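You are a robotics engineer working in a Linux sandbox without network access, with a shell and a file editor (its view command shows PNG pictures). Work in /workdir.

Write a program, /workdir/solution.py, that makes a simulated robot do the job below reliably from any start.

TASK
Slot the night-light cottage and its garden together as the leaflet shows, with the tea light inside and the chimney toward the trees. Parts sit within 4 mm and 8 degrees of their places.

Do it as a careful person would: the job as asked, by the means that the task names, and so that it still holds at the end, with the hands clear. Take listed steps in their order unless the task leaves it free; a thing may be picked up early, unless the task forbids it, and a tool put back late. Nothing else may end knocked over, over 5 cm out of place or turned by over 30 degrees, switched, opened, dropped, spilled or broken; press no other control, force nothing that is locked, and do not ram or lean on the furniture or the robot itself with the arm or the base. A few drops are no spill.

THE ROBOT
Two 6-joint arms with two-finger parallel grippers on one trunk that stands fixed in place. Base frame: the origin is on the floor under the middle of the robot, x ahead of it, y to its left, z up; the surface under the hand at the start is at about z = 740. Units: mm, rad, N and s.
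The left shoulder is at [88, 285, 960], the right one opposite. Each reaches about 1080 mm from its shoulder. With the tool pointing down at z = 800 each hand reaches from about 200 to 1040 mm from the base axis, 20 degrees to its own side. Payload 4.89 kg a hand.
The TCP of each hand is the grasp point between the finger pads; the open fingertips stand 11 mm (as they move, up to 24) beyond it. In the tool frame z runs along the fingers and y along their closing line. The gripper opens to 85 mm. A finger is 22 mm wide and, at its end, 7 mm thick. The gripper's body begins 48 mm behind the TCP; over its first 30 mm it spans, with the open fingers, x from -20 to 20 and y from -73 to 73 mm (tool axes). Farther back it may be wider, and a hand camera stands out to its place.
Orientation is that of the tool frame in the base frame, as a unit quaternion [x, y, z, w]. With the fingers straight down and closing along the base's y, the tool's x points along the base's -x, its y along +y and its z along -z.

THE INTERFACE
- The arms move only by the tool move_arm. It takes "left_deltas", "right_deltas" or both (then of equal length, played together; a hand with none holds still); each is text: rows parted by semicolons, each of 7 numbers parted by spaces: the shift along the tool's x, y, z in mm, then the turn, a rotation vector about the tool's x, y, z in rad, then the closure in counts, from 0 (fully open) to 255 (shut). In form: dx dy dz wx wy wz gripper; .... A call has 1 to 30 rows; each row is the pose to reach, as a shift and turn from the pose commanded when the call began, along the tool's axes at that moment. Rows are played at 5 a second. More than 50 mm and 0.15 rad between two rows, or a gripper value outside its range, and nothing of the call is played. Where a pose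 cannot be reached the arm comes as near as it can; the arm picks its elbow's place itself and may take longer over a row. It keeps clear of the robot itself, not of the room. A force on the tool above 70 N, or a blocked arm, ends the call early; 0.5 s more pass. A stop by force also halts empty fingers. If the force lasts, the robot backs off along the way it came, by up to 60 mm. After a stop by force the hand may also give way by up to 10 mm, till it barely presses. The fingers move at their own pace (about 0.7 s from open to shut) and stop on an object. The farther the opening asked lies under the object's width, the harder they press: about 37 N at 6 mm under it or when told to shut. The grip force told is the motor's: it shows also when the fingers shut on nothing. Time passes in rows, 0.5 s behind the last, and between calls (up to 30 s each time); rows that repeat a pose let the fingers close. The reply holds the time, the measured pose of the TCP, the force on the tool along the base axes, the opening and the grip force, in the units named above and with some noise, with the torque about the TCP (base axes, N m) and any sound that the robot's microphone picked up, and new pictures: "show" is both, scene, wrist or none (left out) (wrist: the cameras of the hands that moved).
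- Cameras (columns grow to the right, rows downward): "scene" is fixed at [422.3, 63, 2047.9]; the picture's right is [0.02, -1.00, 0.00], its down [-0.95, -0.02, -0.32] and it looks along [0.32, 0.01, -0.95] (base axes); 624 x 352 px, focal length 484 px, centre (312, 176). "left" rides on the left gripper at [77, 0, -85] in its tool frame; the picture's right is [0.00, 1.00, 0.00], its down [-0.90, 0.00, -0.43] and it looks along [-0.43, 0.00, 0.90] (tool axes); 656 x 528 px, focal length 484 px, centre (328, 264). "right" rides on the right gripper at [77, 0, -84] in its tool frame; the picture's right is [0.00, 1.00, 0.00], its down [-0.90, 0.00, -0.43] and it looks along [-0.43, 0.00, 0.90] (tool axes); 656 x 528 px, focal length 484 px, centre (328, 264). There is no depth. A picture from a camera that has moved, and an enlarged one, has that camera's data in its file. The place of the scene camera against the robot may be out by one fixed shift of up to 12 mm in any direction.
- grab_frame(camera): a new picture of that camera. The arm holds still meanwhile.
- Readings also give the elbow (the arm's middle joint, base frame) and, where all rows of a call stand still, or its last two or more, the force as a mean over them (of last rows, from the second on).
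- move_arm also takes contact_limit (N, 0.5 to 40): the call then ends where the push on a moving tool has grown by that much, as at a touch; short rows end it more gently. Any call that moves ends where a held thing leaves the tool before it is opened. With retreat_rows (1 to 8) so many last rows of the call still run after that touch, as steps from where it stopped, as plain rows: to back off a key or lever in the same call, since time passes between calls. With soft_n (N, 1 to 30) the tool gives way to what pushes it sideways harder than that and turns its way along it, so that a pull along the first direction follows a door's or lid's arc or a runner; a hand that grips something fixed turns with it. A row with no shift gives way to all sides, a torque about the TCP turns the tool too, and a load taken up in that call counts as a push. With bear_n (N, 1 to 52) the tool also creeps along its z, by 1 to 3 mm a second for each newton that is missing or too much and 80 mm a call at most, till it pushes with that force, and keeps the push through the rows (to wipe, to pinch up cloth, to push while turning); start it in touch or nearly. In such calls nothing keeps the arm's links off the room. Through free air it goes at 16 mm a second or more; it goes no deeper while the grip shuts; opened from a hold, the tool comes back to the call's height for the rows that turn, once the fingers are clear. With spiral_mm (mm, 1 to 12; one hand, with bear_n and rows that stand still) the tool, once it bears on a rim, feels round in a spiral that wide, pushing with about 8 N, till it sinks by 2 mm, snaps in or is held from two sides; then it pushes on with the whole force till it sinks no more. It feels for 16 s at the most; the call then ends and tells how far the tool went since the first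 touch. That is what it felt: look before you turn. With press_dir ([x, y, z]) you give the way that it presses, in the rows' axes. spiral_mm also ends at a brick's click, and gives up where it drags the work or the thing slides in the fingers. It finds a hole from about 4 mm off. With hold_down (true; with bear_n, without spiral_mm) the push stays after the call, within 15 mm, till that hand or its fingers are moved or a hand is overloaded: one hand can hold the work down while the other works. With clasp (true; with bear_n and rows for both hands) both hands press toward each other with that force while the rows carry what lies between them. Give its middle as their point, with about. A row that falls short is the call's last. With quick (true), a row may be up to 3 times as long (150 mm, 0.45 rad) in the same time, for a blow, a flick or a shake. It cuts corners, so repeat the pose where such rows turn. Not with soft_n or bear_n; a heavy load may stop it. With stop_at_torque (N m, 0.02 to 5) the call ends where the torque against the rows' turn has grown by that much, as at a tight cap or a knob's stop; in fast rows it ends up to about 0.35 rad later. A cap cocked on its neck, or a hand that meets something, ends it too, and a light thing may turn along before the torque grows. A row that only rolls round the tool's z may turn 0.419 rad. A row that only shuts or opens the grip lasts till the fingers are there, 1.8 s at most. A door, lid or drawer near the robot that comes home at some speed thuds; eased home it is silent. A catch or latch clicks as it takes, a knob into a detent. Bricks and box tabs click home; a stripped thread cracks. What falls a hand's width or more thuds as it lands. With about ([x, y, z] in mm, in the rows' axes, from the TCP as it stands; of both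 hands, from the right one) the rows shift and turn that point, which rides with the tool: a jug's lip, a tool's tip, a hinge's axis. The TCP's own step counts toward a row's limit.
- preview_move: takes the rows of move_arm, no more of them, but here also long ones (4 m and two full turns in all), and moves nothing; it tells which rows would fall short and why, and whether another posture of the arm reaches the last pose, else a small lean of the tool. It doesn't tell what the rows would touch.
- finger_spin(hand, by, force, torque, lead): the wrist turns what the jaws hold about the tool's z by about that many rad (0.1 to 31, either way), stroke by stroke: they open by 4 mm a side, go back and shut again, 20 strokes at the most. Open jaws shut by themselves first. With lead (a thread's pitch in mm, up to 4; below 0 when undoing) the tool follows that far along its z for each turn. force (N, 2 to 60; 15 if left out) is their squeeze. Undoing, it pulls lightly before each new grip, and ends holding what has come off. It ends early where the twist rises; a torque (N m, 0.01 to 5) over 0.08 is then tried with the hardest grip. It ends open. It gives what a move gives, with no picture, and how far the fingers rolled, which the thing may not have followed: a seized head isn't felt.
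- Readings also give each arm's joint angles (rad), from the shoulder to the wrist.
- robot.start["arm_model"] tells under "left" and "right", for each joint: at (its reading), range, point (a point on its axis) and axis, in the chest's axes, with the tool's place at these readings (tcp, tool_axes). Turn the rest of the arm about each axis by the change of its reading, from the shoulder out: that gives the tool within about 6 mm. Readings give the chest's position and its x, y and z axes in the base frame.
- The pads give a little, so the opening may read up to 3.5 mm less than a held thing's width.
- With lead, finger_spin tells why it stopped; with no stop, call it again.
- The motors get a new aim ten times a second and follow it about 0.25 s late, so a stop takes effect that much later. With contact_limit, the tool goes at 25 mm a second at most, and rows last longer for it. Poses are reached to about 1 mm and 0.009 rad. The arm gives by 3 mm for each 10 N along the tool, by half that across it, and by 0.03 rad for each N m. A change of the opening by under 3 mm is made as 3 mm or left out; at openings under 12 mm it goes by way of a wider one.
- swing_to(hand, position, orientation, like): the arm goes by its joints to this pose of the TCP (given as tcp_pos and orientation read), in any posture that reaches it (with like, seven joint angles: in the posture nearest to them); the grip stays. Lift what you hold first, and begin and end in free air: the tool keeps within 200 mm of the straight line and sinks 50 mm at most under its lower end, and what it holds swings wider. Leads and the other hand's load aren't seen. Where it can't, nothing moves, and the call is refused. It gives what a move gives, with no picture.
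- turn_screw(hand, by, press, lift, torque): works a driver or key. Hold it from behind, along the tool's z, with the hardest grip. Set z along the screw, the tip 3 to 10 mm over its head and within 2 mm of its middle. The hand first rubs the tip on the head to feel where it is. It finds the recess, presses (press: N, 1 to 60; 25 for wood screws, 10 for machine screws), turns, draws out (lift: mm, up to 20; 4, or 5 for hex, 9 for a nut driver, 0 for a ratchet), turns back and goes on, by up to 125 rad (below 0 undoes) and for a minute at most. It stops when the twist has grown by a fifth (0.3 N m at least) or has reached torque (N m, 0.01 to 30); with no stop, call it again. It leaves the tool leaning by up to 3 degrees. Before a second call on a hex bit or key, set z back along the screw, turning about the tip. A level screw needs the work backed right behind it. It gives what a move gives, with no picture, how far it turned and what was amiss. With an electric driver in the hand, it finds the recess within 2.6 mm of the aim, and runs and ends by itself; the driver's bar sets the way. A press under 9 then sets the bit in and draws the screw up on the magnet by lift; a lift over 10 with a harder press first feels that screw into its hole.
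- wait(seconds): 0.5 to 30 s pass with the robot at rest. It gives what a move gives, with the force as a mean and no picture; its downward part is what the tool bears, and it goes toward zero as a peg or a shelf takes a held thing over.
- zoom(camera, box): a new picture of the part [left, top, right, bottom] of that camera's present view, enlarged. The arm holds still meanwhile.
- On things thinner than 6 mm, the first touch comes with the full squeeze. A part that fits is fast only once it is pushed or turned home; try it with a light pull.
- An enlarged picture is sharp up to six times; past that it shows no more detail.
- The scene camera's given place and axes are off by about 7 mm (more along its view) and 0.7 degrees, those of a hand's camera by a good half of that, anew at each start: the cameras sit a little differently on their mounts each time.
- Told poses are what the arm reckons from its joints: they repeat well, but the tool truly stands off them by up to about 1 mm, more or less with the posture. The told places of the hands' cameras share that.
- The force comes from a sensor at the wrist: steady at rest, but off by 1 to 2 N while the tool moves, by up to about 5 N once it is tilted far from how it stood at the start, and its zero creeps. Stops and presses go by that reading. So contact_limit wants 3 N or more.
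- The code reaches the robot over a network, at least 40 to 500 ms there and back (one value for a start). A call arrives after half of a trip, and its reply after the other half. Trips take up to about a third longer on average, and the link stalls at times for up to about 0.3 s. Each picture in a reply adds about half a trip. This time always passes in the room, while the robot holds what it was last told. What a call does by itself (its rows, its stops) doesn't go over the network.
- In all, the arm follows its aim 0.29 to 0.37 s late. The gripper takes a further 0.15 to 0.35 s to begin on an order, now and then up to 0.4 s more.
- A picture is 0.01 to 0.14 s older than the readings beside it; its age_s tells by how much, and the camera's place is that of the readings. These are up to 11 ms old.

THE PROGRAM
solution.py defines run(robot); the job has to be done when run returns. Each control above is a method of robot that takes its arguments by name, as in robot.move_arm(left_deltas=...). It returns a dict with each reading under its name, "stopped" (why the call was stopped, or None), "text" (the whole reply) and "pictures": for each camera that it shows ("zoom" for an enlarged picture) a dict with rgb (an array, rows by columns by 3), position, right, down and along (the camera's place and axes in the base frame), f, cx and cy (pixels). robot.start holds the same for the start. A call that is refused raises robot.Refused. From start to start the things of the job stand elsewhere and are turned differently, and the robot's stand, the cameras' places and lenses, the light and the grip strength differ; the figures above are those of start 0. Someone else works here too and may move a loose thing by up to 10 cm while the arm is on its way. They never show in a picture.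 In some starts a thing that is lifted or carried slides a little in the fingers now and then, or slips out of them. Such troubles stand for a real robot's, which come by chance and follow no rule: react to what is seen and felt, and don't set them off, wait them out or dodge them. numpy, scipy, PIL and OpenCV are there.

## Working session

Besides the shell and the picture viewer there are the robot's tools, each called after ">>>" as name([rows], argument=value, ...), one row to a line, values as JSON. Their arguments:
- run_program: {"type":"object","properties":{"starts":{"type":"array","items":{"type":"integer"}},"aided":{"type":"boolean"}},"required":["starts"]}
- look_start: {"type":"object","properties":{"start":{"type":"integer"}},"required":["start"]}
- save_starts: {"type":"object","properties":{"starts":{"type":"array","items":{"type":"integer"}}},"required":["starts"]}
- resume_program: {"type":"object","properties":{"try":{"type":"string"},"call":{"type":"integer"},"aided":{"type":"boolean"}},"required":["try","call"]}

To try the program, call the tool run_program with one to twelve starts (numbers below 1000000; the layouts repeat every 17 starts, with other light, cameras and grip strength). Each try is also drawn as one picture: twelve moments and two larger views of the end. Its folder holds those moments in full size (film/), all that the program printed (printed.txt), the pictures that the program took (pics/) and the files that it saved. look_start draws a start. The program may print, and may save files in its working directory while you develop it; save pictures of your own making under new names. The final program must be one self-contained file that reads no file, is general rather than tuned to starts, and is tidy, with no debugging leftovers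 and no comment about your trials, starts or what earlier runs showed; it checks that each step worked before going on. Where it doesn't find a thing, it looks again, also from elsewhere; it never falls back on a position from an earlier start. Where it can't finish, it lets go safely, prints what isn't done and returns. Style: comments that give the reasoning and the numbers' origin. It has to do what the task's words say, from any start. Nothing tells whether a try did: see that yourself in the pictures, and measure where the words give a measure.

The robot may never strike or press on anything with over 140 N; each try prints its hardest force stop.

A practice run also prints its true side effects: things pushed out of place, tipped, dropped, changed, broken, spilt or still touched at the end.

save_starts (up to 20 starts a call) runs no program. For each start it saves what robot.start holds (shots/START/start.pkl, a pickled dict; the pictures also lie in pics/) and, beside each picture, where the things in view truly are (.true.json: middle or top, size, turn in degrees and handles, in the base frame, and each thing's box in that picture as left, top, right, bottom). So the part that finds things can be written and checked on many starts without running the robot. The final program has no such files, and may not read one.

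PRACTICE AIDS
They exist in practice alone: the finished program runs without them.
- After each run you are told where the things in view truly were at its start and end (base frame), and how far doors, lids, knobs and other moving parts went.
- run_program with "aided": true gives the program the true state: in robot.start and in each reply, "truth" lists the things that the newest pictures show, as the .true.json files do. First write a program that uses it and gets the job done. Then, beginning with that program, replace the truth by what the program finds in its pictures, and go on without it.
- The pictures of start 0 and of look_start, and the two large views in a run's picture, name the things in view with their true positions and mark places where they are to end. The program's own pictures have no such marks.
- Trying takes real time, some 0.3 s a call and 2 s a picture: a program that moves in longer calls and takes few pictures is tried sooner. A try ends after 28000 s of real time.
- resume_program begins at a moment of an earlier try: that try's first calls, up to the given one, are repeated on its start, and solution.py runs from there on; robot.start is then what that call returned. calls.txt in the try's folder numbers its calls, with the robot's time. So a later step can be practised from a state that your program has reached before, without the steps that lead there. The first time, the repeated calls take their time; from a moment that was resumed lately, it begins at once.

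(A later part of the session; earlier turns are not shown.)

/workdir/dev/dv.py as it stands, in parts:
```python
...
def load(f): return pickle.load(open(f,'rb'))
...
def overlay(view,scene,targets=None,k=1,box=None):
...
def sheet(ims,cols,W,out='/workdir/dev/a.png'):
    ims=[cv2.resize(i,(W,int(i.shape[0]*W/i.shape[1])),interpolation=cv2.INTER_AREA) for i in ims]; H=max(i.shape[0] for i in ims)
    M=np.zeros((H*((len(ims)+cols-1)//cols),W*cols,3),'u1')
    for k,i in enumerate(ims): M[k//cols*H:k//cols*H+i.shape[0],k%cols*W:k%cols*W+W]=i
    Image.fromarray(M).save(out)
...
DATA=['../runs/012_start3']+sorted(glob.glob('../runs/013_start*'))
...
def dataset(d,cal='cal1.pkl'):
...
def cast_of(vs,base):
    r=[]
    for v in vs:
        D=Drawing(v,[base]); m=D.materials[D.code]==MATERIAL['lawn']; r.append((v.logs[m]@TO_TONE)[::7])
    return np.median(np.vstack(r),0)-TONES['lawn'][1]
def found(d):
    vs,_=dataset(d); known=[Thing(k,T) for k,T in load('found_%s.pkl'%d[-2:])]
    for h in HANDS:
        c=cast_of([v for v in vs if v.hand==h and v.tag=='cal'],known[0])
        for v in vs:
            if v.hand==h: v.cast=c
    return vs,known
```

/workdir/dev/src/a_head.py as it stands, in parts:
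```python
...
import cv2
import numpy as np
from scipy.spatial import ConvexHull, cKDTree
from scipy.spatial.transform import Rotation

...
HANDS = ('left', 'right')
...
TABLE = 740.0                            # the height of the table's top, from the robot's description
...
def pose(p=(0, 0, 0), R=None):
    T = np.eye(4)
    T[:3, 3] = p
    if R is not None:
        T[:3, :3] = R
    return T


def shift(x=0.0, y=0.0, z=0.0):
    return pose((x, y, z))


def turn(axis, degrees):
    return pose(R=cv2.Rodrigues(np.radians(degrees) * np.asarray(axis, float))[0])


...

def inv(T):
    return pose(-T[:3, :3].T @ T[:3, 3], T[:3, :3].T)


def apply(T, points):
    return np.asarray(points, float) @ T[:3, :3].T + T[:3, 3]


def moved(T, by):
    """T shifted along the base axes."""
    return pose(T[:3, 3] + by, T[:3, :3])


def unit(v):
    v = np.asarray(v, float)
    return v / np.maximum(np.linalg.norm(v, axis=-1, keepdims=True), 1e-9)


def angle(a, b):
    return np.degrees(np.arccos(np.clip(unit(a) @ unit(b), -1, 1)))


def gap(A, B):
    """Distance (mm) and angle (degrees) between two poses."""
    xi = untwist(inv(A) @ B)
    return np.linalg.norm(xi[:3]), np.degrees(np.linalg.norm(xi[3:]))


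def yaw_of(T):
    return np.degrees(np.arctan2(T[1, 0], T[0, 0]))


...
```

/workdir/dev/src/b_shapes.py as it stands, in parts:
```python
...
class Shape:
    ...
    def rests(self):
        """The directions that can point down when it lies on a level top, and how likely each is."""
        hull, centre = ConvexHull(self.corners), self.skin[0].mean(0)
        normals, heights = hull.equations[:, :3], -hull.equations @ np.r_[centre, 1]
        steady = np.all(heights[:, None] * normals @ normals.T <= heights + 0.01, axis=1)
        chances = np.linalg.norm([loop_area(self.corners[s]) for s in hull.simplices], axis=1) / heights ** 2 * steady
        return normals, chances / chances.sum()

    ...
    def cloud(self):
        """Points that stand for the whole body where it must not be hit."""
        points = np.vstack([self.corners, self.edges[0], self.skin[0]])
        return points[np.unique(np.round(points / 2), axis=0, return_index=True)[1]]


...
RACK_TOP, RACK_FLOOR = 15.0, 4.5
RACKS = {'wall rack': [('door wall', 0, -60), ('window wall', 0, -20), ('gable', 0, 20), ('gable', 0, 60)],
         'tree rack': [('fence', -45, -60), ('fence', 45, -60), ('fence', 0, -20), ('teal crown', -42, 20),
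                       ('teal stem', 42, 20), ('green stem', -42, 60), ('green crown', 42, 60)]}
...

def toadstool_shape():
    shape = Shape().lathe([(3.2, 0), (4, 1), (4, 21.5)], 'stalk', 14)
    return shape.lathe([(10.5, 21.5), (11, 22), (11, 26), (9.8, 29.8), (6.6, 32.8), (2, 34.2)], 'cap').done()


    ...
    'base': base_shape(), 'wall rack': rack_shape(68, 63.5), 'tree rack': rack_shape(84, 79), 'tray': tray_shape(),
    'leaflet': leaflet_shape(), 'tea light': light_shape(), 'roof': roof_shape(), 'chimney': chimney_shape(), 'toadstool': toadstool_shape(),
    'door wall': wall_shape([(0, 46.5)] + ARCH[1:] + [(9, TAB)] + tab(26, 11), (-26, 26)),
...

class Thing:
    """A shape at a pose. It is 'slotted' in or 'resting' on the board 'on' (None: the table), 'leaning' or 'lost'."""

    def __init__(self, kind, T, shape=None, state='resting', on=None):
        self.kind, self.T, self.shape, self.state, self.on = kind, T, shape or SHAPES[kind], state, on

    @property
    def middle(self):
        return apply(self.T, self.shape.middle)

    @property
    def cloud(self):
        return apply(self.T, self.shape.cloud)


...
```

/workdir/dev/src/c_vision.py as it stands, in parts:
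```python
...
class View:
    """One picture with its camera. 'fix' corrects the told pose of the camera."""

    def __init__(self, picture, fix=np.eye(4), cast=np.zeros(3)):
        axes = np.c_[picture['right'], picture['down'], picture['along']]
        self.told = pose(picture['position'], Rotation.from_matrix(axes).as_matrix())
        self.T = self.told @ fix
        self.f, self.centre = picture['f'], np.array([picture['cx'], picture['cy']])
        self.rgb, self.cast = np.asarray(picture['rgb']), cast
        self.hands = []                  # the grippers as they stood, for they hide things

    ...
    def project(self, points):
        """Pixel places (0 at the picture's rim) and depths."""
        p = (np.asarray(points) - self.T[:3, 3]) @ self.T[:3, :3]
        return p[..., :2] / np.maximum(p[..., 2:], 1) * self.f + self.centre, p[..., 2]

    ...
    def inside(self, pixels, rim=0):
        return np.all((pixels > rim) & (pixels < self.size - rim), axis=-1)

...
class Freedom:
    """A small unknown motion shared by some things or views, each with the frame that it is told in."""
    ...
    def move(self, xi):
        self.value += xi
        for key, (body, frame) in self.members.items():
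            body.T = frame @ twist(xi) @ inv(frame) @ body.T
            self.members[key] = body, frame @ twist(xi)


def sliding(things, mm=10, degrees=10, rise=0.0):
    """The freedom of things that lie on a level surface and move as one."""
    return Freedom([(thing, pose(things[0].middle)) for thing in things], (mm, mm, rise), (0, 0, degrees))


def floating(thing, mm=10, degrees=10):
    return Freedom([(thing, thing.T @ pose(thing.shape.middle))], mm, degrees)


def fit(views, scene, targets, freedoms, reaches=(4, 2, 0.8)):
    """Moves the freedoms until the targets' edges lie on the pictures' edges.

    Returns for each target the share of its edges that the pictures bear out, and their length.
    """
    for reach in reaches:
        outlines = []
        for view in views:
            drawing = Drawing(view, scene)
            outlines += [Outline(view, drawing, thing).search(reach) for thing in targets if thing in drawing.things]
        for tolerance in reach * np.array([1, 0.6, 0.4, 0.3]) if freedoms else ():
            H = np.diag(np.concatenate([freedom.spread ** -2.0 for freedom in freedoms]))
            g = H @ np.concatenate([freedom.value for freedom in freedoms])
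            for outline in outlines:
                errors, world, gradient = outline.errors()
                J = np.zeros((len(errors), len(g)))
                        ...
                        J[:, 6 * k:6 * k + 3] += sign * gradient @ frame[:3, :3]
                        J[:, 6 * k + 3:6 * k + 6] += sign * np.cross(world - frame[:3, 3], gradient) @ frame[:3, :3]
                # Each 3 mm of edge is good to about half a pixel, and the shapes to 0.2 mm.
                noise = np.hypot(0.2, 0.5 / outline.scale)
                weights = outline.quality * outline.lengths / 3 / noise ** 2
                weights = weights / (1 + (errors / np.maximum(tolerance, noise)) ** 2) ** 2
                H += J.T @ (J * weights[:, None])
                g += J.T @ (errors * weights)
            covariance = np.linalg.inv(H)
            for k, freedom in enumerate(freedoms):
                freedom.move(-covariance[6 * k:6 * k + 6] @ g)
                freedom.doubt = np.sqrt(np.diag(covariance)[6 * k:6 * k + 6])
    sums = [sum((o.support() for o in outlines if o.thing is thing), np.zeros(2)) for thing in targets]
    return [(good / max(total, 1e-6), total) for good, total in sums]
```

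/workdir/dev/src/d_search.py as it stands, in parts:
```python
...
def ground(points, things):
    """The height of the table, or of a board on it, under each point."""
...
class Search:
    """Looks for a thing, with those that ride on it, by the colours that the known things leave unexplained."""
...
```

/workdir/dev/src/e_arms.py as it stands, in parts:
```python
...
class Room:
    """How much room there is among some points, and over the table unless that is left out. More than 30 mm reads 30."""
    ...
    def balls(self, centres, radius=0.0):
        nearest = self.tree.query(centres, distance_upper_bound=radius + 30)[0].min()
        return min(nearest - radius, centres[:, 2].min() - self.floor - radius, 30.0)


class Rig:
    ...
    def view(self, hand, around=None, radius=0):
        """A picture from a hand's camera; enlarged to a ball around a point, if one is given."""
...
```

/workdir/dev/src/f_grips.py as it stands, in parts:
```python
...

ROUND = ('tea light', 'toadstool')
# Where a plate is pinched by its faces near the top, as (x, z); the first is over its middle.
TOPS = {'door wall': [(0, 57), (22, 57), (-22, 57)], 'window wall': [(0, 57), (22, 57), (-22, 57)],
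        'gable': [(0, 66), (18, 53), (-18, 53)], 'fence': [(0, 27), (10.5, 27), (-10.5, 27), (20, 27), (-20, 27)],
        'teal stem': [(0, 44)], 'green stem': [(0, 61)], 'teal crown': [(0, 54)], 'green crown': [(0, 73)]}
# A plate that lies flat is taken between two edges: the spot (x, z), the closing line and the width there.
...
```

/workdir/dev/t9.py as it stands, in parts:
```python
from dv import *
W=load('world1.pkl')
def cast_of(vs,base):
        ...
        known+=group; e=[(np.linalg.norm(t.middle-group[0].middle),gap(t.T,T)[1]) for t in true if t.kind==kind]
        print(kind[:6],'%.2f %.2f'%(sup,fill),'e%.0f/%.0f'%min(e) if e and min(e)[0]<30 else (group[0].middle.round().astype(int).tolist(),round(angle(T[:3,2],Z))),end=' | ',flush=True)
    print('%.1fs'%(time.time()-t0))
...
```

View /workdir/dev/a.png

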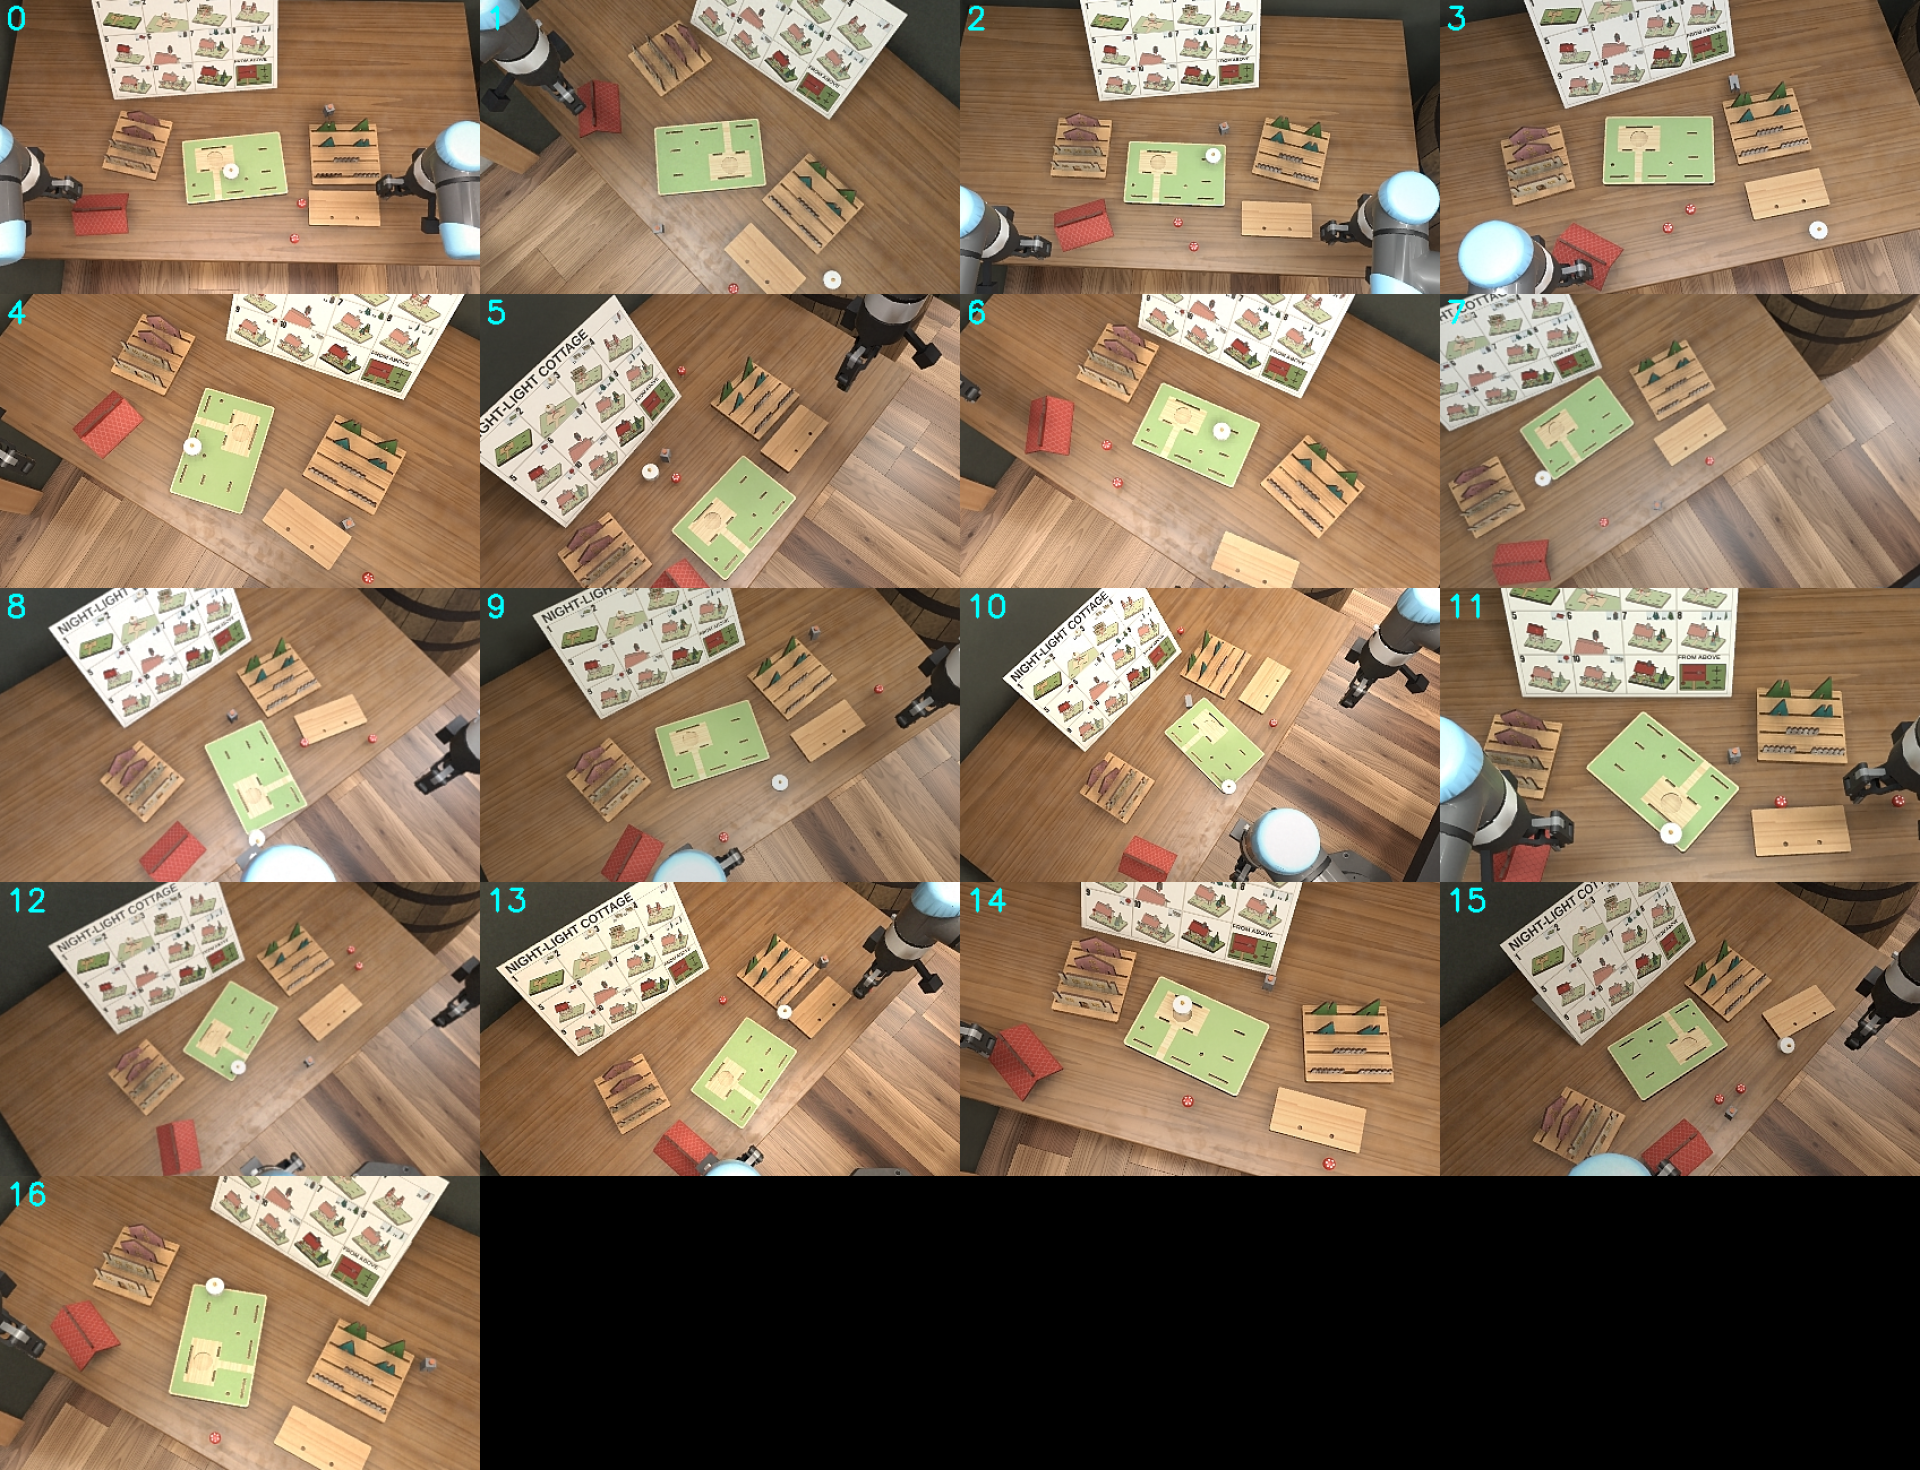

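```bash
cd /workdir; ls dev/src; cat dev/t4.py; grep -rhoi "stopped[^\n]\{0,160\}" runs/00*/printed.txt | sed 's/[0-9.-]\+/N/g' | sort | uniq -c | sort -rn | head -12; head -c 2500 runs/009_start5/printed.txt; tail -5 runs/006_start5/calls.txt | cut -c1-200
```

```text
a_head.py
b_shapes.py
c_vision.py
d_search.py
e_arms.py
f_grips.py
from dv import *
nocolour(); res={}
for d in DATA:
    out,truth,sc=load(d+'/data.pkl'); vs=views_of(out); things=from_truth(truth); base=things[0]
    scene=[t for t in things if not t.tilt]; fixes={}
    for h in HANDS:
        V=[v for v in vs if v.hand==h and v.tag!='close']
        best=None
        for dz in (-7,0,7):
            for v in V: v.T=v.told@shift(0,0,dz)
            m=Freedom([(v,v.T) for v in V],(5,5,8),.7)
            s=fit(V,scene,[base],[m],(10,6,4,2,1))[0][0]
            if best is None or s>best[0]: best=s,inv(V[0].told)@V[0].T
        for v in vs:
            if v.hand==h: v.T=v.told@best[1]
    V=[v for v in vs if v.tag!='close']
    ms=[Freedom([(v,v.T) for v in vs if v.hand==h],(5,5,8),.7) for h in HANDS]
    s=fit(V,scene,[base],ms+[sliding([base],3,1,5)],(2,1,.8))
    fixes={v.hand:inv(v.told)@v.T for v in vs}
    print(d[-2:],np.array(s[0]),base.T[:3,3],round(yaw_of(base.T),1),[untwist(fixes[h])*D6 for h in HANDS])
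    for t in scene[1:]: pass
    res[d]=fixes,base.T
pickle.dump(res,open('cal0.pkl','wb'))
     19 stopped i
grip 8.0 [818.2, -265.3, 790.6] [-0.701, 0.713, 0.002, 0.004] F [-0.5, -0.3, 2.4] op 4.8 26.9 None []
-2 [-2.000e-01 -1.500e+00  8.017e+02] [-0.5, 0.3, 1.2] [-0.02, -0.05, 0.0] stopped in row 4 (right hand): 16.1
-1.5 [-1.000e-01 -1.200e+00  8.016e+02] [-0.2, 0.0, 0.4] [-0.01, -0.08, -0.01] stopped in row 4 (right hand): 20.6
-1 [  0.   -1.6 801.7] [0.0, -0.3, 1.5] [0.04, 0.02, 0.02] stopped in row 4 (right hand): 25.1
-0.5 [ 4.000e-01 -1.000e+00  7.911e+02] [0.1, -0.3, 1.0] [0.06, -0.02, -0.02] stopped in row 7 (right hand): 30.3
0 [ 2.00e-01 -2.00e-01  7.91e+02] [-0.4, -0.1, 1.3] [-0.01, -0.02, 0.02] stopped in row 8 (right hand): 35.9
0.5 [-1.000e-01  5.000e-01  8.006e+02] [-0.4, -0.2, -0.1] [0.02, -0.06, -0.01] stopped in row 4 (right hand): 40.7
1 [-4.000e-01  1.200e+00  7.995e+02] [-0.2, 0.0, -0.4] [-0.01, -0.04, 0.0] stopped in row 5 (right hand): 45.5
1.5 [-5.000e-01  1.100e+00  7.908e+02] [-0.2, 0.1, 0.8] [-0.02, -0.04, 0.0] stopped in row 8 (right hand): 51.0
2 [  0.    2.2 791. ] [-0.2, -0.1, 0.5] [0.03, -0.04, 0.02] stopped in row 8 (right hand): 56.8
([732.0, -45.0, 748.0], -92.0)
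1.5 [6.000e-01 1.500e+00 7.878e+02]
spiral 79.1 [664.9, -119.4, 787.8] [-0.69, 0.724, -0.001, -0.001] F [0.1, 1.4, 5.6] op 5.3 27.5 None ['the right tool went since the first touch: [0.0, -0.4, -2.9]']
([731.0, -46.0, 748.0], -92.0)
-1.5 [ 1.000e+00 -2.000e-01  7.878e+02]
spiral 88.8 [663.2, -119.7, 787.8] [-0.695, 0.719, -0.001, 0.001] F [-0.4, -0.5, 0.5] op 4.8 26.8 stopped in row 5 (right hand): it sank and bears again, or is held from two sides; the commanded pose is now the measured one ['the right tool went since the first touch: [1.0, -1.1, -10.6]', 'stopped in row 5 (right hand): it sank and bears again, or is held from two sides; the commanded pose is now the measured one']
([730.0, -47.0, 748.0], -92.0)
2.5 [  0.8  -0.9 787.4]
spiral 99.3 [662.5, -119.5, 787.4] [-0.695, 0.719, 0.0, 0.0] F [-0.6, -0.6, 1.0] op 4.8 27.4 stopped in row 5 (right hand): it sank and bears again, or is held from two sides; the commanded pose is now the measured one ['the right tool went since the first touch: [-3.6, -0.7, -10.8]', 'stopped in row 5 (right hand): it sank and bears again, or is held from two sides; the commanded pose is now the measured one']
([730.0, -46.0, 748.0], -92.0)
-2.5 [ 4.000e-01 -1.600e+00  7.872e+02]
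spiral 108.6 [661.8, -119.1, 787.2] [-0.695, 0.719, 0.0, 0.0] F [-0.1, -0.6, 0.7] op 4.8 27.4 stopped in row 5 (right hand): it sank and bears again, or is 175 395.4 s move_arm
176 397.4 s move_arm
177 399.9 s move_arm
178 402.9 s move_arm
179 404.8 s move_arm
```

```bash
cd /workdir/dev; python3 - <<'E'
import re
p='src/c_vision.py'; s=open(p).read()
s=s.replace("""    def __init__(self, picture, fix=np.eye(4), cast=np.zeros(3)):
""","""    def __init__(self, picture, fix=np.eye(4), cast=np.zeros(3), slack=0.0):
""").replace("""One picture with its camera. 'fix' corrects the told pose of the camera.""","""One picture with its camera. 'fix' corrects the camera's told pose, which may still be 'slack' mm off.""")
s=s.replace("self.rgb, self.cast = np.asarray(picture['rgb']), cast","self.rgb, self.cast, self.slack = np.asarray(picture['rgb']), cast, slack")
s=s.replace('''    """
    for reach in reaches:
        outlines = []''','''    """
    loose = [(view, view.T) for view in views if view.slack]
    freedoms = freedoms + [Freedom([(view, T)], view.slack, view.slack / 8) for view, T in loose]
    for reach in reaches:
        outlines = []''')
s=s.replace('''                freedom.move(-covariance[6 * k:6 * k + 6] @ g)
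                freedom.doubt = np.sqrt(np.diag(covariance)[6 * k:6 * k + 6])
''','''                freedom.move(step)
''').replace('''            covariance = np.linalg.inv(H)
            for k, freedom in enumerate(freedoms):
''','''            for freedom, step in zip(freedoms, np.linalg.solve(H, -g).reshape(-1, 6)):
''')
s=s.replace('''    return [(good / max(total, 1e-6), total)''','''    for view, T in loose:
        view.T = T
    return [(good / max(total, 1e-6), total)''')
s=s.replace('''    return Freedom([(thing, thing.T @ pose(thing.shape.middle))], mm, degrees)''','''    """The freedom of a thing that may lie any way; a round thing's spin can't be seen."""
    return Freedom([(thing, thing.T @ pose(thing.shape.middle))], mm, (degrees, degrees, degrees * (thing.kind not in ROUND)))''')
open(p,'w').write(s)
p='src/f_grips.py'; s=open(p).read(); s=s.replace("ROUND = ('tea light', 'toadstool')\n",""); open(p,'w').write(s)
p='src/b_shapes.py'; s=open(p).read(); s=s.replace("}\n\n\nclass Thing:","}\nROUND = ('tea light', 'toadstool')\n\n\nclass Thing:")
s=s.replace('''It is 'slotted' in or 'resting' on the board 'on' (None: the table), 'leaning' or 'lost'."""''','''It is 'slotted' in or 'resting' on the board 'on' (None: the table), 'leaning', 'held' or 'lost'."""''')
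open(p,'w').write(s)
E
cat > src/d_zscene.py <<'E'


# ---------------------------------------------------------------- what is where

SURE = 0.55          # the pictures bear out 0.7 to 0.95 of a thing's edges where it is, and under 0.4 elsewhere


def pooled(scores):
    """One share and one length for several things."""
    total = sum(length for _, length in scores)
    return sum(share * length for share, length in scores) / max(total, 1), total


class Scene:
    """The things on the table, as the pictures last showed them."""

    def __init__(self):
        self.things = []
        # Large things come first: once known, they no longer mislead the search for the small ones.
        for kind in ('base', 'leaflet', 'wall rack', 'tree rack', 'roof', 'tray', 'tea light', 'toadstool', 'toadstool', 'chimney'):
            lead = Thing(kind, np.eye(4), state='lost')
            self.things += [lead] + [Thing(plate_kind, shift(x, y, RACK_FLOOR), state='slotted', on=lead)
                                     for plate_kind, x, y in RACKS.get(kind, ())]
        self.base, self.leaflet = self.things[:2]

    def group(self, thing):
        """A thing and what is slotted in it."""
        return [thing] + [other for other in self.things if other.on is thing and other.state == 'slotted']

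    def known(self, *without):
        lost = [member for thing in self.things if thing.state == 'lost' for member in self.group(thing)]
        return [thing for thing in self.things if thing not in lost and thing not in without]

    def clouds(self, *without):
        return [thing.cloud for thing in self.known(*without)]

    def poses(self):
        return {thing: thing.T for thing in self.things}

    def restore(self, poses, things=None):
        for thing in things or self.things:
            thing.T = poses[thing]

    def put(self, thing, T):
        change = T @ inv(thing.T)
        for member in self.group(thing):
            member.T = change @ member.T

    def freedom(self, thing):
        """How a thing may stand off its reckoned pose."""
        if thing.state == 'resting':
            return sliding(self.group(thing), 8, 0 if thing.kind in ROUND and abs(thing.T[2, 2]) > 0.9 else 10)
        if thing.state == 'slotted':     # a plate can lean in its slot, and slide along a rack's
            return Freedom([(thing, thing.T)], (5, 0.5, 0.5), (3, 1, 1)) if thing.on.kind in RACKS else floating(thing, 1.5, 3)
        return floating(thing, 6, 15)

    def confirm(self, thing, views):
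        """Refines the pose of a thing and of the board that it is slotted in; False if the views don't show it there."""
        leads = [thing.on, thing] if thing.state == 'slotted' else [thing]
        before, targets = self.poses(), self.group(leads[0])
        scores = dict(zip(targets, fit(views, self.known(), targets, [self.freedom(lead) for lead in leads], (5, 2.5, 1.2, 0.8))))
        share, length = pooled([scores[member] for member in self.group(thing)])
        if share < SURE or length < 20:
            self.restore(before)
        return share >= SURE and length >= 20

    def attempt(self, thing, T, state, views):
        """Fits a thing from a guessed pose. Returns its merit (edge borne out less edge missed), share, pose and state."""
        self.put(thing, T)
        thing.state, group = state, self.group(thing)
        showing = [view for view in views if view.inside(view.project(thing.middle)[0], -thing.shape.radius / 2)]
        showing = sorted(showing, key=lambda view: view.project(thing.middle)[1] / view.f)[:4]
        reaches = (25, 12, 6, 3, 1.5) if thing.kind == 'leaflet' else (6, 3, 1.5, 1)
        share, length = pooled(fit(showing, self.known(), group, [self.freedom(thing)], reaches))
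        if thing.cloud[:, 2].min() < TABLE - 2.5 or length < 2 * thing.shape.radius:
            share = 0
        # A pose that is free to tilt can always fit a little better, so it has to win clearly.
        return (2 * share - 1) * length * (0.85 if state == 'leaning' else 1), share, thing.T, state

    def lookalikes(self, thing, T):
        """The poses that are easily taken for T: turned round or over, and those laid flat that nearly lie so."""
        shape, known = thing.shape, self.known(*self.group(thing))
        bulk = pose(shape.middle * (1, 1, 0) + Z * (8.3 if thing.kind == 'tea light' else shape.middle[2]))
        turns = [turn(Z, a) for a in range(0, 360, 90 if thing.kind == 'chimney' else 180 if thing.kind in ('base', 'roof', 'tray') else 360)]
        turns += [] if thing.kind in FIXTURES + ('roof',) else [turn(X, 180) @ same for same in turns]
        for guess in [T @ bulk @ same @ inv(bulk) for same in turns]:
            if thing.kind not in FIXTURES:
                yield guess, 'leaning'
            downs = shape.rests[0][shape.rests[1] > 0] @ guess[:3, :3].T
            down, middle = downs[downs[:, 2].argmin()], apply(guess, shape.middle)
            if angle(down, -Z) < 15:
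                flat = pose(middle) @ turn(unit(np.cross(down, -Z)), angle(down, -Z)) @ pose(-middle) @ guess
                floor = TABLE if thing.kind in FIXTURES else ground(middle[None], known)[0]
                yield moved(flat, Z * (floor - apply(flat, shape.corners)[:, 2].min())), 'resting'

    def find(self, thing, views, near=None, radius=0):
        """Looks for a thing anywhere in the views, or near a point. If it isn't there, nothing changes."""
        before, state, group = self.poses(), thing.state, self.group(thing)
        search = Search(views, self.known(*group), group, near, radius)
        guesses = [(T, 'leaning' if way == 'leaning' else 'resting')
                   for way in (['upright'] if thing.kind in FIXTURES else ['upright', 'lying', 'leaning']) for T in search.best(way)]
        guesses.append((thing.T, 'resting' if thing.kind in FIXTURES or state == 'resting' else 'leaning'))
        best = max((self.attempt(thing, *guess, views) for guess in guesses), key=lambda result: result[0])
        if best[1] > 0.4:
            best = max([best] + [self.attempt(thing, *guess, views) for guess in self.lookalikes(thing, best[2])],
                       key=lambda result: result[0])
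        if best[1] < SURE:
            self.restore(before)
            thing.state = state
            return False
        self.put(thing, best[2])
        under = [board for board in self.known(thing) if thing.kind not in FIXTURES and ground(thing.middle[None], [board])[0] > TABLE]
        thing.state, thing.on = best[3], (under + [None])[0]
        return True

    def refresh(self, views):
        """Checks all that the views show and follows what has been moved. Returns what has gone from sight."""
        leads = [thing for thing in self.known(self.leaflet) if thing.state in ('resting', 'leaning')]
        before, targets = self.poses(), [member for lead in leads for member in self.group(lead)]
        scores = dict(zip(targets, fit(views, self.known(), targets, [self.freedom(lead) for lead in leads], (5, 2.5, 1.2))))
        strays = []
        for lead in leads:
            share, length = pooled([scores[member] for member in self.group(lead)])
            # A glimpse from afar is no better than what is known, unless it shows a real change.
            if share < SURE or length < 3 * lead.shape.radius or gap(before[lead], lead.T)[0] < 2:
                self.restore(before, self.group(lead))
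            if share < 0.4 and length > 3 * lead.shape.radius:
                strays.append((lead, share))
        return [lead for lead, share in strays if not self.find(lead, views, lead.middle, 130 + lead.shape.radius) and share < 0.25]
E
git -C /workdir status >/dev/null 2>&1; mv src/d_zscene.py src/e_scene.py; mv src/f_grips.py src/g_grips.py; mv src/e_arms.py src/f_arms.py; ls src
cat > t12.py <<'E'
from dv import *
W=load('world1.pkl')
for d in DATA[int(sys.argv[1]):int(sys.argv[2])]:
    vs,_=dataset(d); true=[Thing(k,T) for k,T in W[d]]; o=d[-2:]; t0=time.time()
    V=[v for v in vs if v.tag=='survey']; cal=[v.T for v in V]
    for v in V: v.T=v.told; v.slack=5
    S=Scene(); o+=' raw %d%d e%.0f/%.0f |'%(S.find(S.base,V),S.find(S.leaflet,V),*gap(S.base.T,true[0].T))
    for v,T in zip(V,cal): v.T=T; v.slack=.7
    for h in HANDS:
        c=cast_of([v for v in vs if v.hand==h and v.tag=='cal'],true[0])
        for v in vs:
            if v.hand==h: v.cast=c
    for t in S.things:
        if t.state=='slotted': continue
        ok=S.find(t,V); e=[(np.linalg.norm(u.middle-t.middle),angle(u.T[:3,2],t.T[:3,2]) if t.kind in ROUND else gap(u.T,t.T)[1]) for u in true if u.kind==t.kind]
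        o+=' %s%s%s '%(t.kind[:4],'' if ok else ' NONE','' if t.state=='resting' else '*')+('e%.0f/%.0f'%min(e) if e and min(e)[0]<30 else '%d,%d t%d'%(*t.middle[:2],angle(t.T[:3,2],Z)))
    print(o,'%.0fs'%(time.time()-t0),flush=True)
    pickle.dump([(t.kind,t.T) for t in S.things],open('found_%s.pkl'%d[-2:],'wb'))
E
export OMP_NUM_THREADS=1; (python3 t12.py 0 5 > o1.txt 2>&1 & python3 t12.py 5 9 > o2.txt 2>&1; wait); cat o1.txt o2.txt
```

```text
a_head.py
b_shapes.py
c_vision.py
d_search.py
e_scene.py
f_arms.py
g_grips.py
/workdir/dev/src/a_head.py:54: RuntimeWarning: overflow encountered in matmul
  return pose(-T[:3, :3].T @ T[:3, 3], T[:3, :3].T)
/workdir/dev/src/e_scene.py:45: RuntimeWarning: invalid value encountered in matmul
  change = T @ inv(thing.T)
/workdir/dev/src/e_scene.py:47: RuntimeWarning: overflow encountered in matmul
  member.T = change @ member.T
/workdir/dev/src/e_scene.py:47: RuntimeWarning: invalid value encountered in matmul
  member.T = change @ member.T
Traceback (most recent call last):
  File "/workdir/dev/t12.py", line 16, in <module>
    o+=' %s%s%s '%(t.kind[:4],'' if ok else ' NONE','' if t.state=='resting' else '*')+('e%.0f/%.0f'%min(e) if e and min(e)[0]<30 else '%d,%d t%d'%(*t.middle[:2],angle(t.T[:3,2],Z)))
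                                                                                                                                       ~~~~~~~~~~~^~~~~~~~~~~~~~~~~~~~~~~~~~~~~~~~~~~
ValueError: cannot convert float NaN to integer
/workdir/dev/src/c_vision.py:106: RuntimeWarning: divide by zero encountered in divide
  loops = [np.clip(p[:, :2] / p[:, 2:] * view.f + view.centre - 0.5, -2e4, 2e4) for p in loops if len(p)]
/workdir/dev/src/c_vision.py:106: RuntimeWarning: invalid value encountered in divide
  loops = [np.clip(p[:, :2] / p[:, 2:] * view.f + view.centre - 0.5, -2e4, 2e4) for p in loops if len(p)]
/workdir/dev/src/c_vision.py:107: RuntimeWarning: invalid value encountered in cast
  loops = [np.round(p * 16).astype(np.int32) for p in loops]
/workdir/dev/src/c_vision.py:132: RuntimeWarning: invalid value encountered in cast
  x = np.clip(pixels[..., 0].astype(int), 0, self.code.shape[1] - 1)
/workdir/dev/src/c_vision.py:133: RuntimeWarning: invalid value encountered in cast
  y = np.clip(pixels[..., 1].astype(int), 0, self.code.shape[0] - 1)
/workdir/dev/src/a_head.py:54: RuntimeWarning: overflow encountered in matmul
  return pose(-T[:3, :3].T @ T[:3, 3], T[:3, :3].T)
/workdir/dev/src/c_vision.py:220: RuntimeWarning: overflow encountered in matmul
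  body.T = frame @ twist(xi) @ inv(frame) @ body.T
/workdir/dev/src/c_vision.py:220: RuntimeWarning: invalid value encountered in matmul
  body.T = frame @ twist(xi) @ inv(frame) @ body.T
numpy/linalg/_linalg.py:2431: RuntimeWarning: invalid value encountered in det
  r = _umath_linalg.det(a, signature=signature)
Traceback (most recent call last):
  File "/workdir/dev/t12.py", line 15, in <module>
    ok=S.find(t,V); e=[(np.linalg.norm(u.middle-t.middle),angle(u.T[:3,2],t.T[:3,2]) if t.kind in ROUND else gap(u.T,t.T)[1]) for u in true if u.kind==t.kind]
                                                                                                             ~~~^^^^^^^^^
  File "/workdir/dev/src/a_head.py", line 77, in gap
    xi = untwist(inv(A) @ B)
  File "/workdir/dev/src/a_head.py", line 50, in untwist
    return np.r_[T[:3, 3], Rotation.from_matrix(T[:3, :3]).as_rotvec()]
                           ~~~~~~~~~~~~~~~~~~~~^^^^^^^^^^^
  File "scipy/spatial/transform/_rotation.pyx", line 1159, in scipy.spatial.transform._rotation.Rotation.from_matrix
numpy.linalg.LinAlgError: SVD did not converge
```

```bash
cd /workdir/dev; python3 - <<'E'
p='src/a_head.py'; s=open(p).read()
s=s.replace("""def inv(T):
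    return pose(-T[:3, :3].T @ T[:3, 3], T[:3, :3].T)


""","").replace("import numpy as np\n","import numpy as np\nfrom numpy.linalg import inv, norm\n")
open(p,'w').write(s)
E
sed -i 's/np\.linalg\.norm(/norm(/g; s/np\.linalg\.inv(/inv(/g' src/*.py
export OMP_NUM_THREADS=1; (python3 t12.py 0 5 > o1.txt 2>&1 & python3 t12.py 5 9 > o2.txt 2>&1; wait); cat o1.txt o2.txt | tail -20
```

```text
t3 raw 10 e4/0 | base e0/0 leaf NONE* 87,0 t0 wall e1/0 tree e1/0 roof e1/0 tray 738,-287 t0 tea  e0/0 toad 744,-75 t0 toad e0/0 chim 1027,-239 t89 29s
17 raw 11 e2/0 | base e1/0 leaf 1126,187 t0 wall e1/0 tree e1/0 roof e1/0 tray 737,-187 t0 tea  e0/0 toad e1/0 toad 660,-66 t0 chim e0/179 38s
18 raw 11 e8/0 | base e0/0 leaf 1147,153 t0 wall e1/0 tree e1/0 roof e1/0 tray 737,-188 t0 tea  e0/0 toad 653,-176 t0 toad e1/0 chim e0/179 35s
19 raw 11 e4/0 | base e0/0 leaf 1156,24 t0 wall e0/0 tree e1/0 roof e1/0 tray 737,-238 t0 tea * e18/177 toad 662,-43 t0 toad e0/0 chim e0/0 36s
21 raw 11 e3/0 | base e1/0 leaf 1156,-26 t0 wall e1/0 tree e1/0 roof e1/0 tray 751,-205 t0 tea  e0/0 toad e0/0 toad 675,-343 t0 chim e0/0 36s
22 raw 11 e3/0 | base e0/0 leaf 1102,14 t0 wall e0/0 tree e0/0 roof e1/0 tray 737,-287 t0 tea  e1/0 toad e0/0 toad 1071,-250 t0 chim e1/180 37s
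23 raw 11 e4/0 | base e0/0 leaf 1134,74 t0 wall e1/0 tree e0/0 roof e2/0 tray 697,-249 t0 tea  e0/0 toad e1/0 toad 683,89 t0 chim 695,-382 t89 32s
24 raw 11 e3/0 | base e0/0 leaf 1140,41 t0 wall e0/0 tree e0/0 roof e1/0 tray 737,-238 t0 tea  e0/0 toad e0/0 toad* 654,-236 t19 chim e0/179 34s
25 raw 11 e3/0 | base e0/0 leaf 1145,-26 t0 wall e0/0 tree e0/0 roof e1/0 tray 750,-255 t0 tea * 622,78 t31 toad 738,-157 t0 toad e0/0 chim e0/0 36s
```

```bash
cd /workdir/dev; python3 - <<'E'
p='src/e_scene.py'; s=open(p).read()
s=s.replace("""        if thing.cloud[:, 2].min() < TABLE - 2.5 or length < 2 * thing.shape.radius:
""","""        if length < 2 * thing.shape.radius or state == 'leaning' and not self.can_lean(thing):
""")
s=s.replace("""    def attempt(self""","""    def can_lean(self, thing):
        \"\"\"Whether something holds the thing up so, and it is not sunk in the table or, unless upright in a slot, in a board.\"\"\"
        cloud, others = thing.cloud, self.known(thing)
        floor = TABLE if thing.T[2, 2] > 0.97 else ground(cloud, others)
        return np.min(cloud[:, 2] - floor) > -2.5 and Room(other.cloud for other in others).balls(cloud) < 6

    def attempt(self""")
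s=s.replace("Room(other.cloud for other in others).balls(cloud) < 6","cKDTree(cloud).query(np.vstack(self.clouds(thing) + [Z]))[0].min() < 6")
s=s.replace("cloud, others = thing.cloud, self.known(thing)\n        floor = TABLE if thing.T[2, 2] > 0.97 else ground(cloud, others)","cloud = thing.cloud\n        floor = TABLE if thing.T[2, 2] > 0.97 else ground(cloud, self.known(thing))")
open(p,'w').write(s)
E
cat > t13.py <<'E'
from dv import *
W=load('world1.pkl')
for d in DATA:
    vs,_=dataset(d); true=[Thing(k,T) for k,T in W[d]]
    V=[v for v in vs if v.tag=='survey']
    for v in V: v.slack=.7
    for h in HANDS:
        c=cast_of([v for v in vs if v.hand==h and v.tag=='cal'],true[0])
        for v in vs:
            if v.hand==h: v.cast=c
    S=Scene(); S.find(S.base,V); L=S.leaflet; r=[]
    for T in Search(V,S.known(),[L]).best('upright'):
        m=S.attempt(L,T,'resting',V); r.append('%.0f %.2f (%d,%d,%d)'%(m[0],m[1],*L.T[:2,3],yaw_of(L.T))); L.state='lost'
        if d==DATA[0] and len(r)==1: L.state='resting'; sheet([overlay(v,S.known(),[L]) for v in [V[1],V[2],V[5],V[6]]],4,400); L.state='lost'
    print(d[-2:],r)
E
OMP_NUM_THREADS=1 python3 t13.py
```

```text
Traceback (most recent call last):
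  File "/workdir/dev/t13.py", line 14, in <module>
    if d==DATA[0] and len(r)==1: L.state='resting'; sheet([overlay(v,S.known(),[L]) for v in [V[1],V[2],V[5],V[6]]],4,400); L.state='lost'
                                                                                                             ~^^^
IndexError: list index out of range
```

View /workdir/dev/a.png

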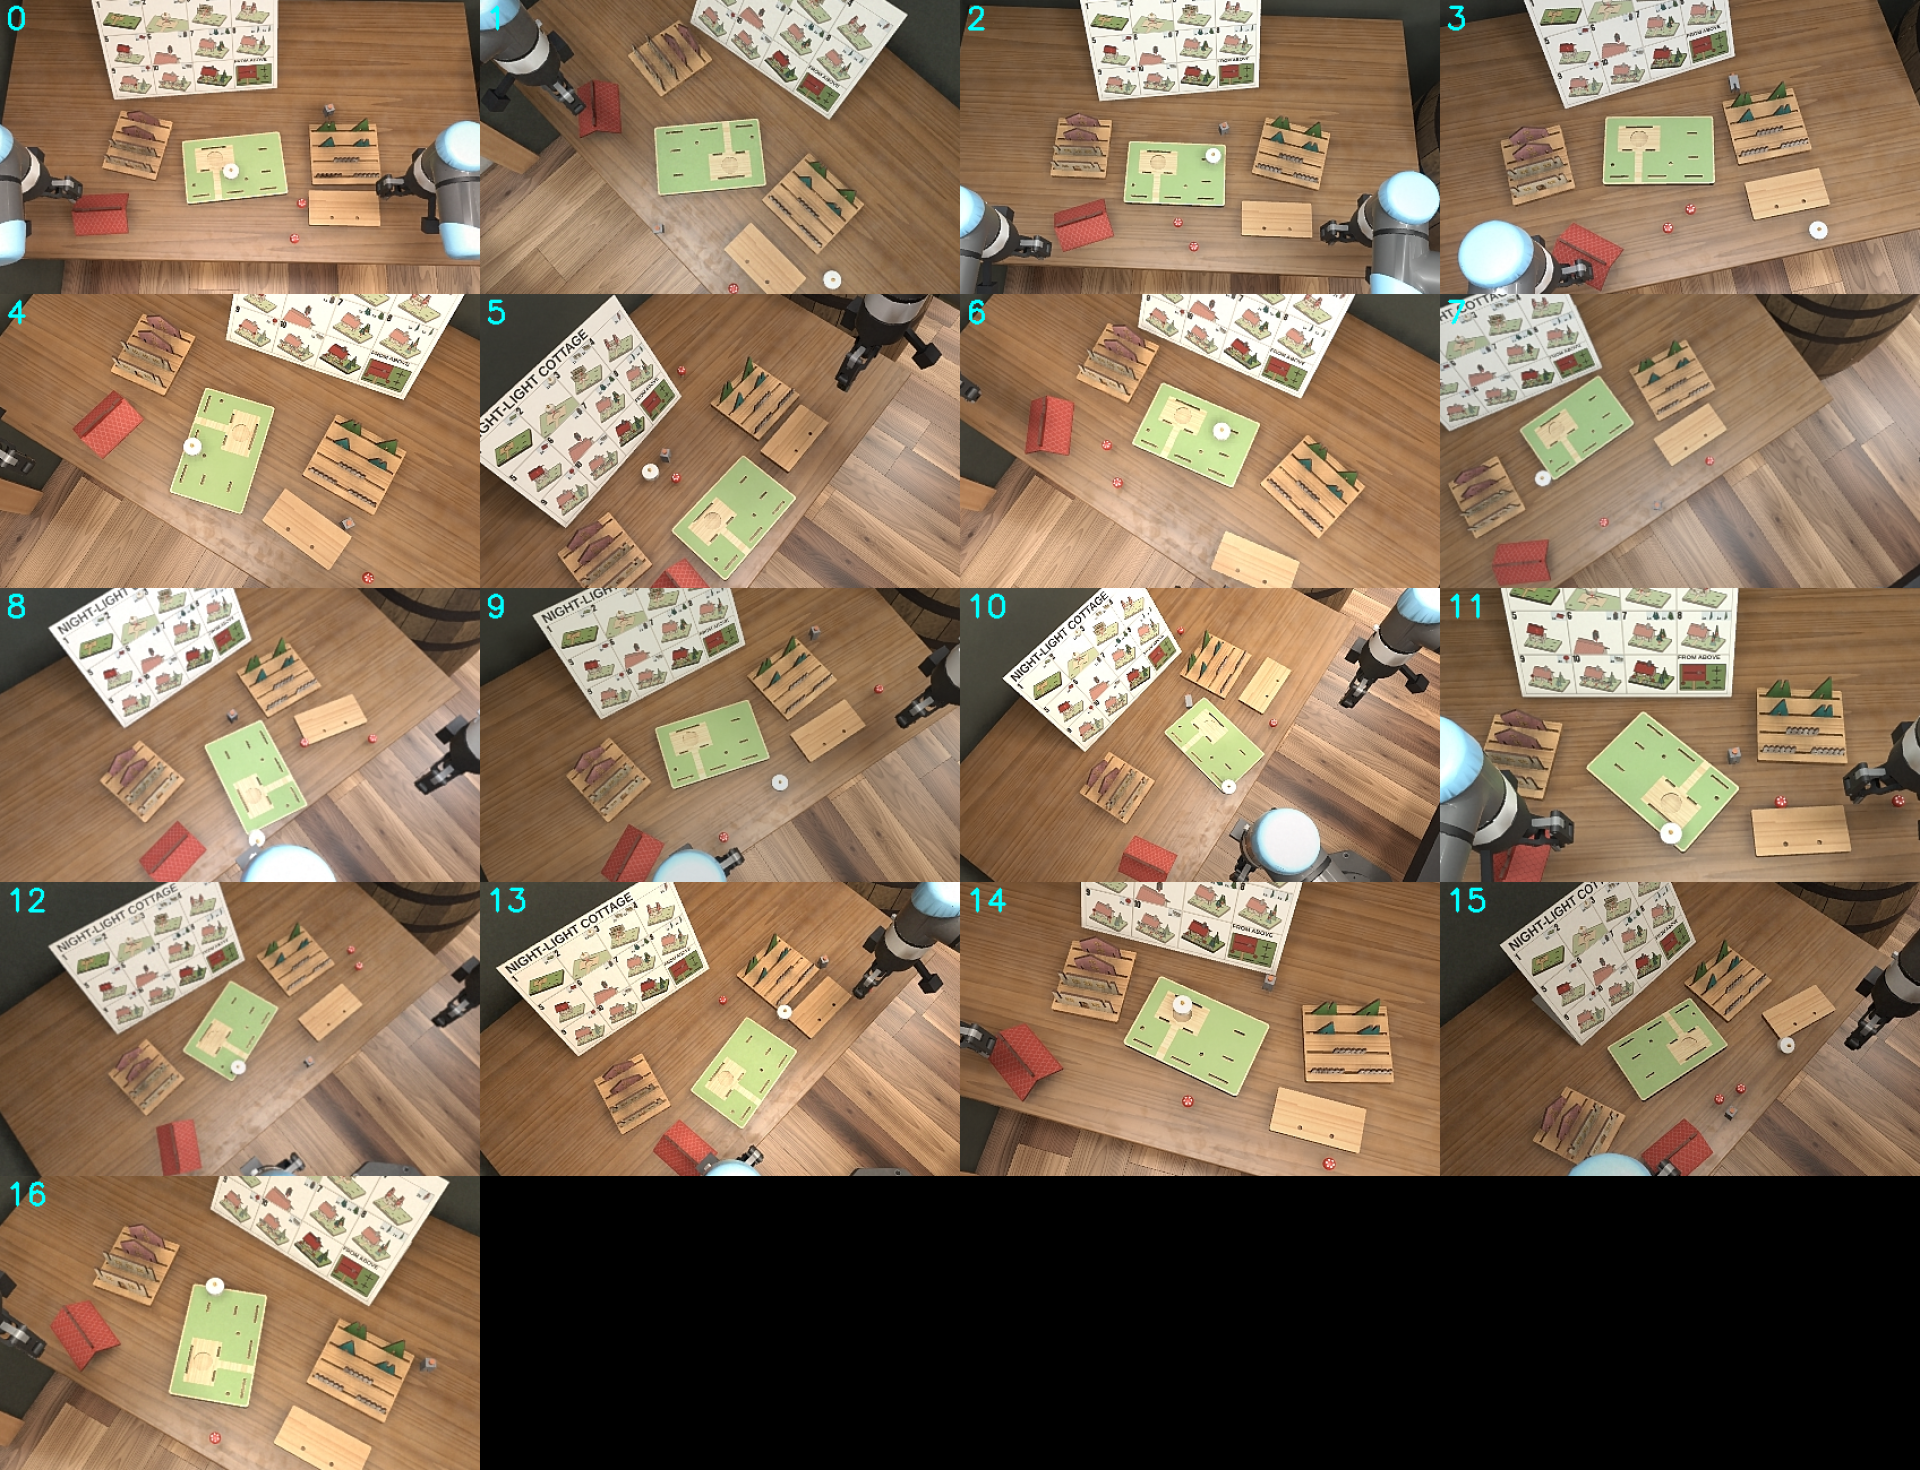

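```bash
cd /workdir/dev; sed -i '/if d==DATA\[0\] and len/d' t13.py; sed -i 's/print(d\[-2:\],r)/print(d[-2:],len(V),r)/' t13.py; OMP_NUM_THREADS=1 python3 t13.py
```

```text
t3 6 ['-462 0.00 (1074,-50,7)']
17 8 ['1725 0.98 (1039,178,5)', '-976 0.21 (1125,167,11)']
18 8 ['1709 0.95 (1061,142,7)', '-929 0.22 (1104,166,-12)', '-1027 0.20 (1137,158,33)']
19 8 ['1596 0.95 (1070,12,7)', '709 0.70 (1083,-73,7)', '-883 0.24 (1162,-44,31)']
21 8 ['1860 0.97 (1070,-43,10)', '-1188 0.14 (1152,-22,20)', '-1187 0.14 (1138,42,-15)']
22 8 ['1631 0.99 (1015,8,4)', '-919 0.22 (1091,-10,6)', '-898 0.20 (1099,80,-27)']
23 8 ['1625 0.94 (1047,62,7)', '752 0.75 (1060,-18,7)', '-1128 0.19 (1129,88,15)']
24 8 ['1688 0.99 (1054,57,-10)', '-1101 0.16 (1136,37,-14)', '-847 0.23 (1125,-42,16)']
25 8 ['1667 0.98 (1058,-30,2)', '432 0.60 (1055,67,2)', '-1176 0.18 (1138,-6,4)']
```

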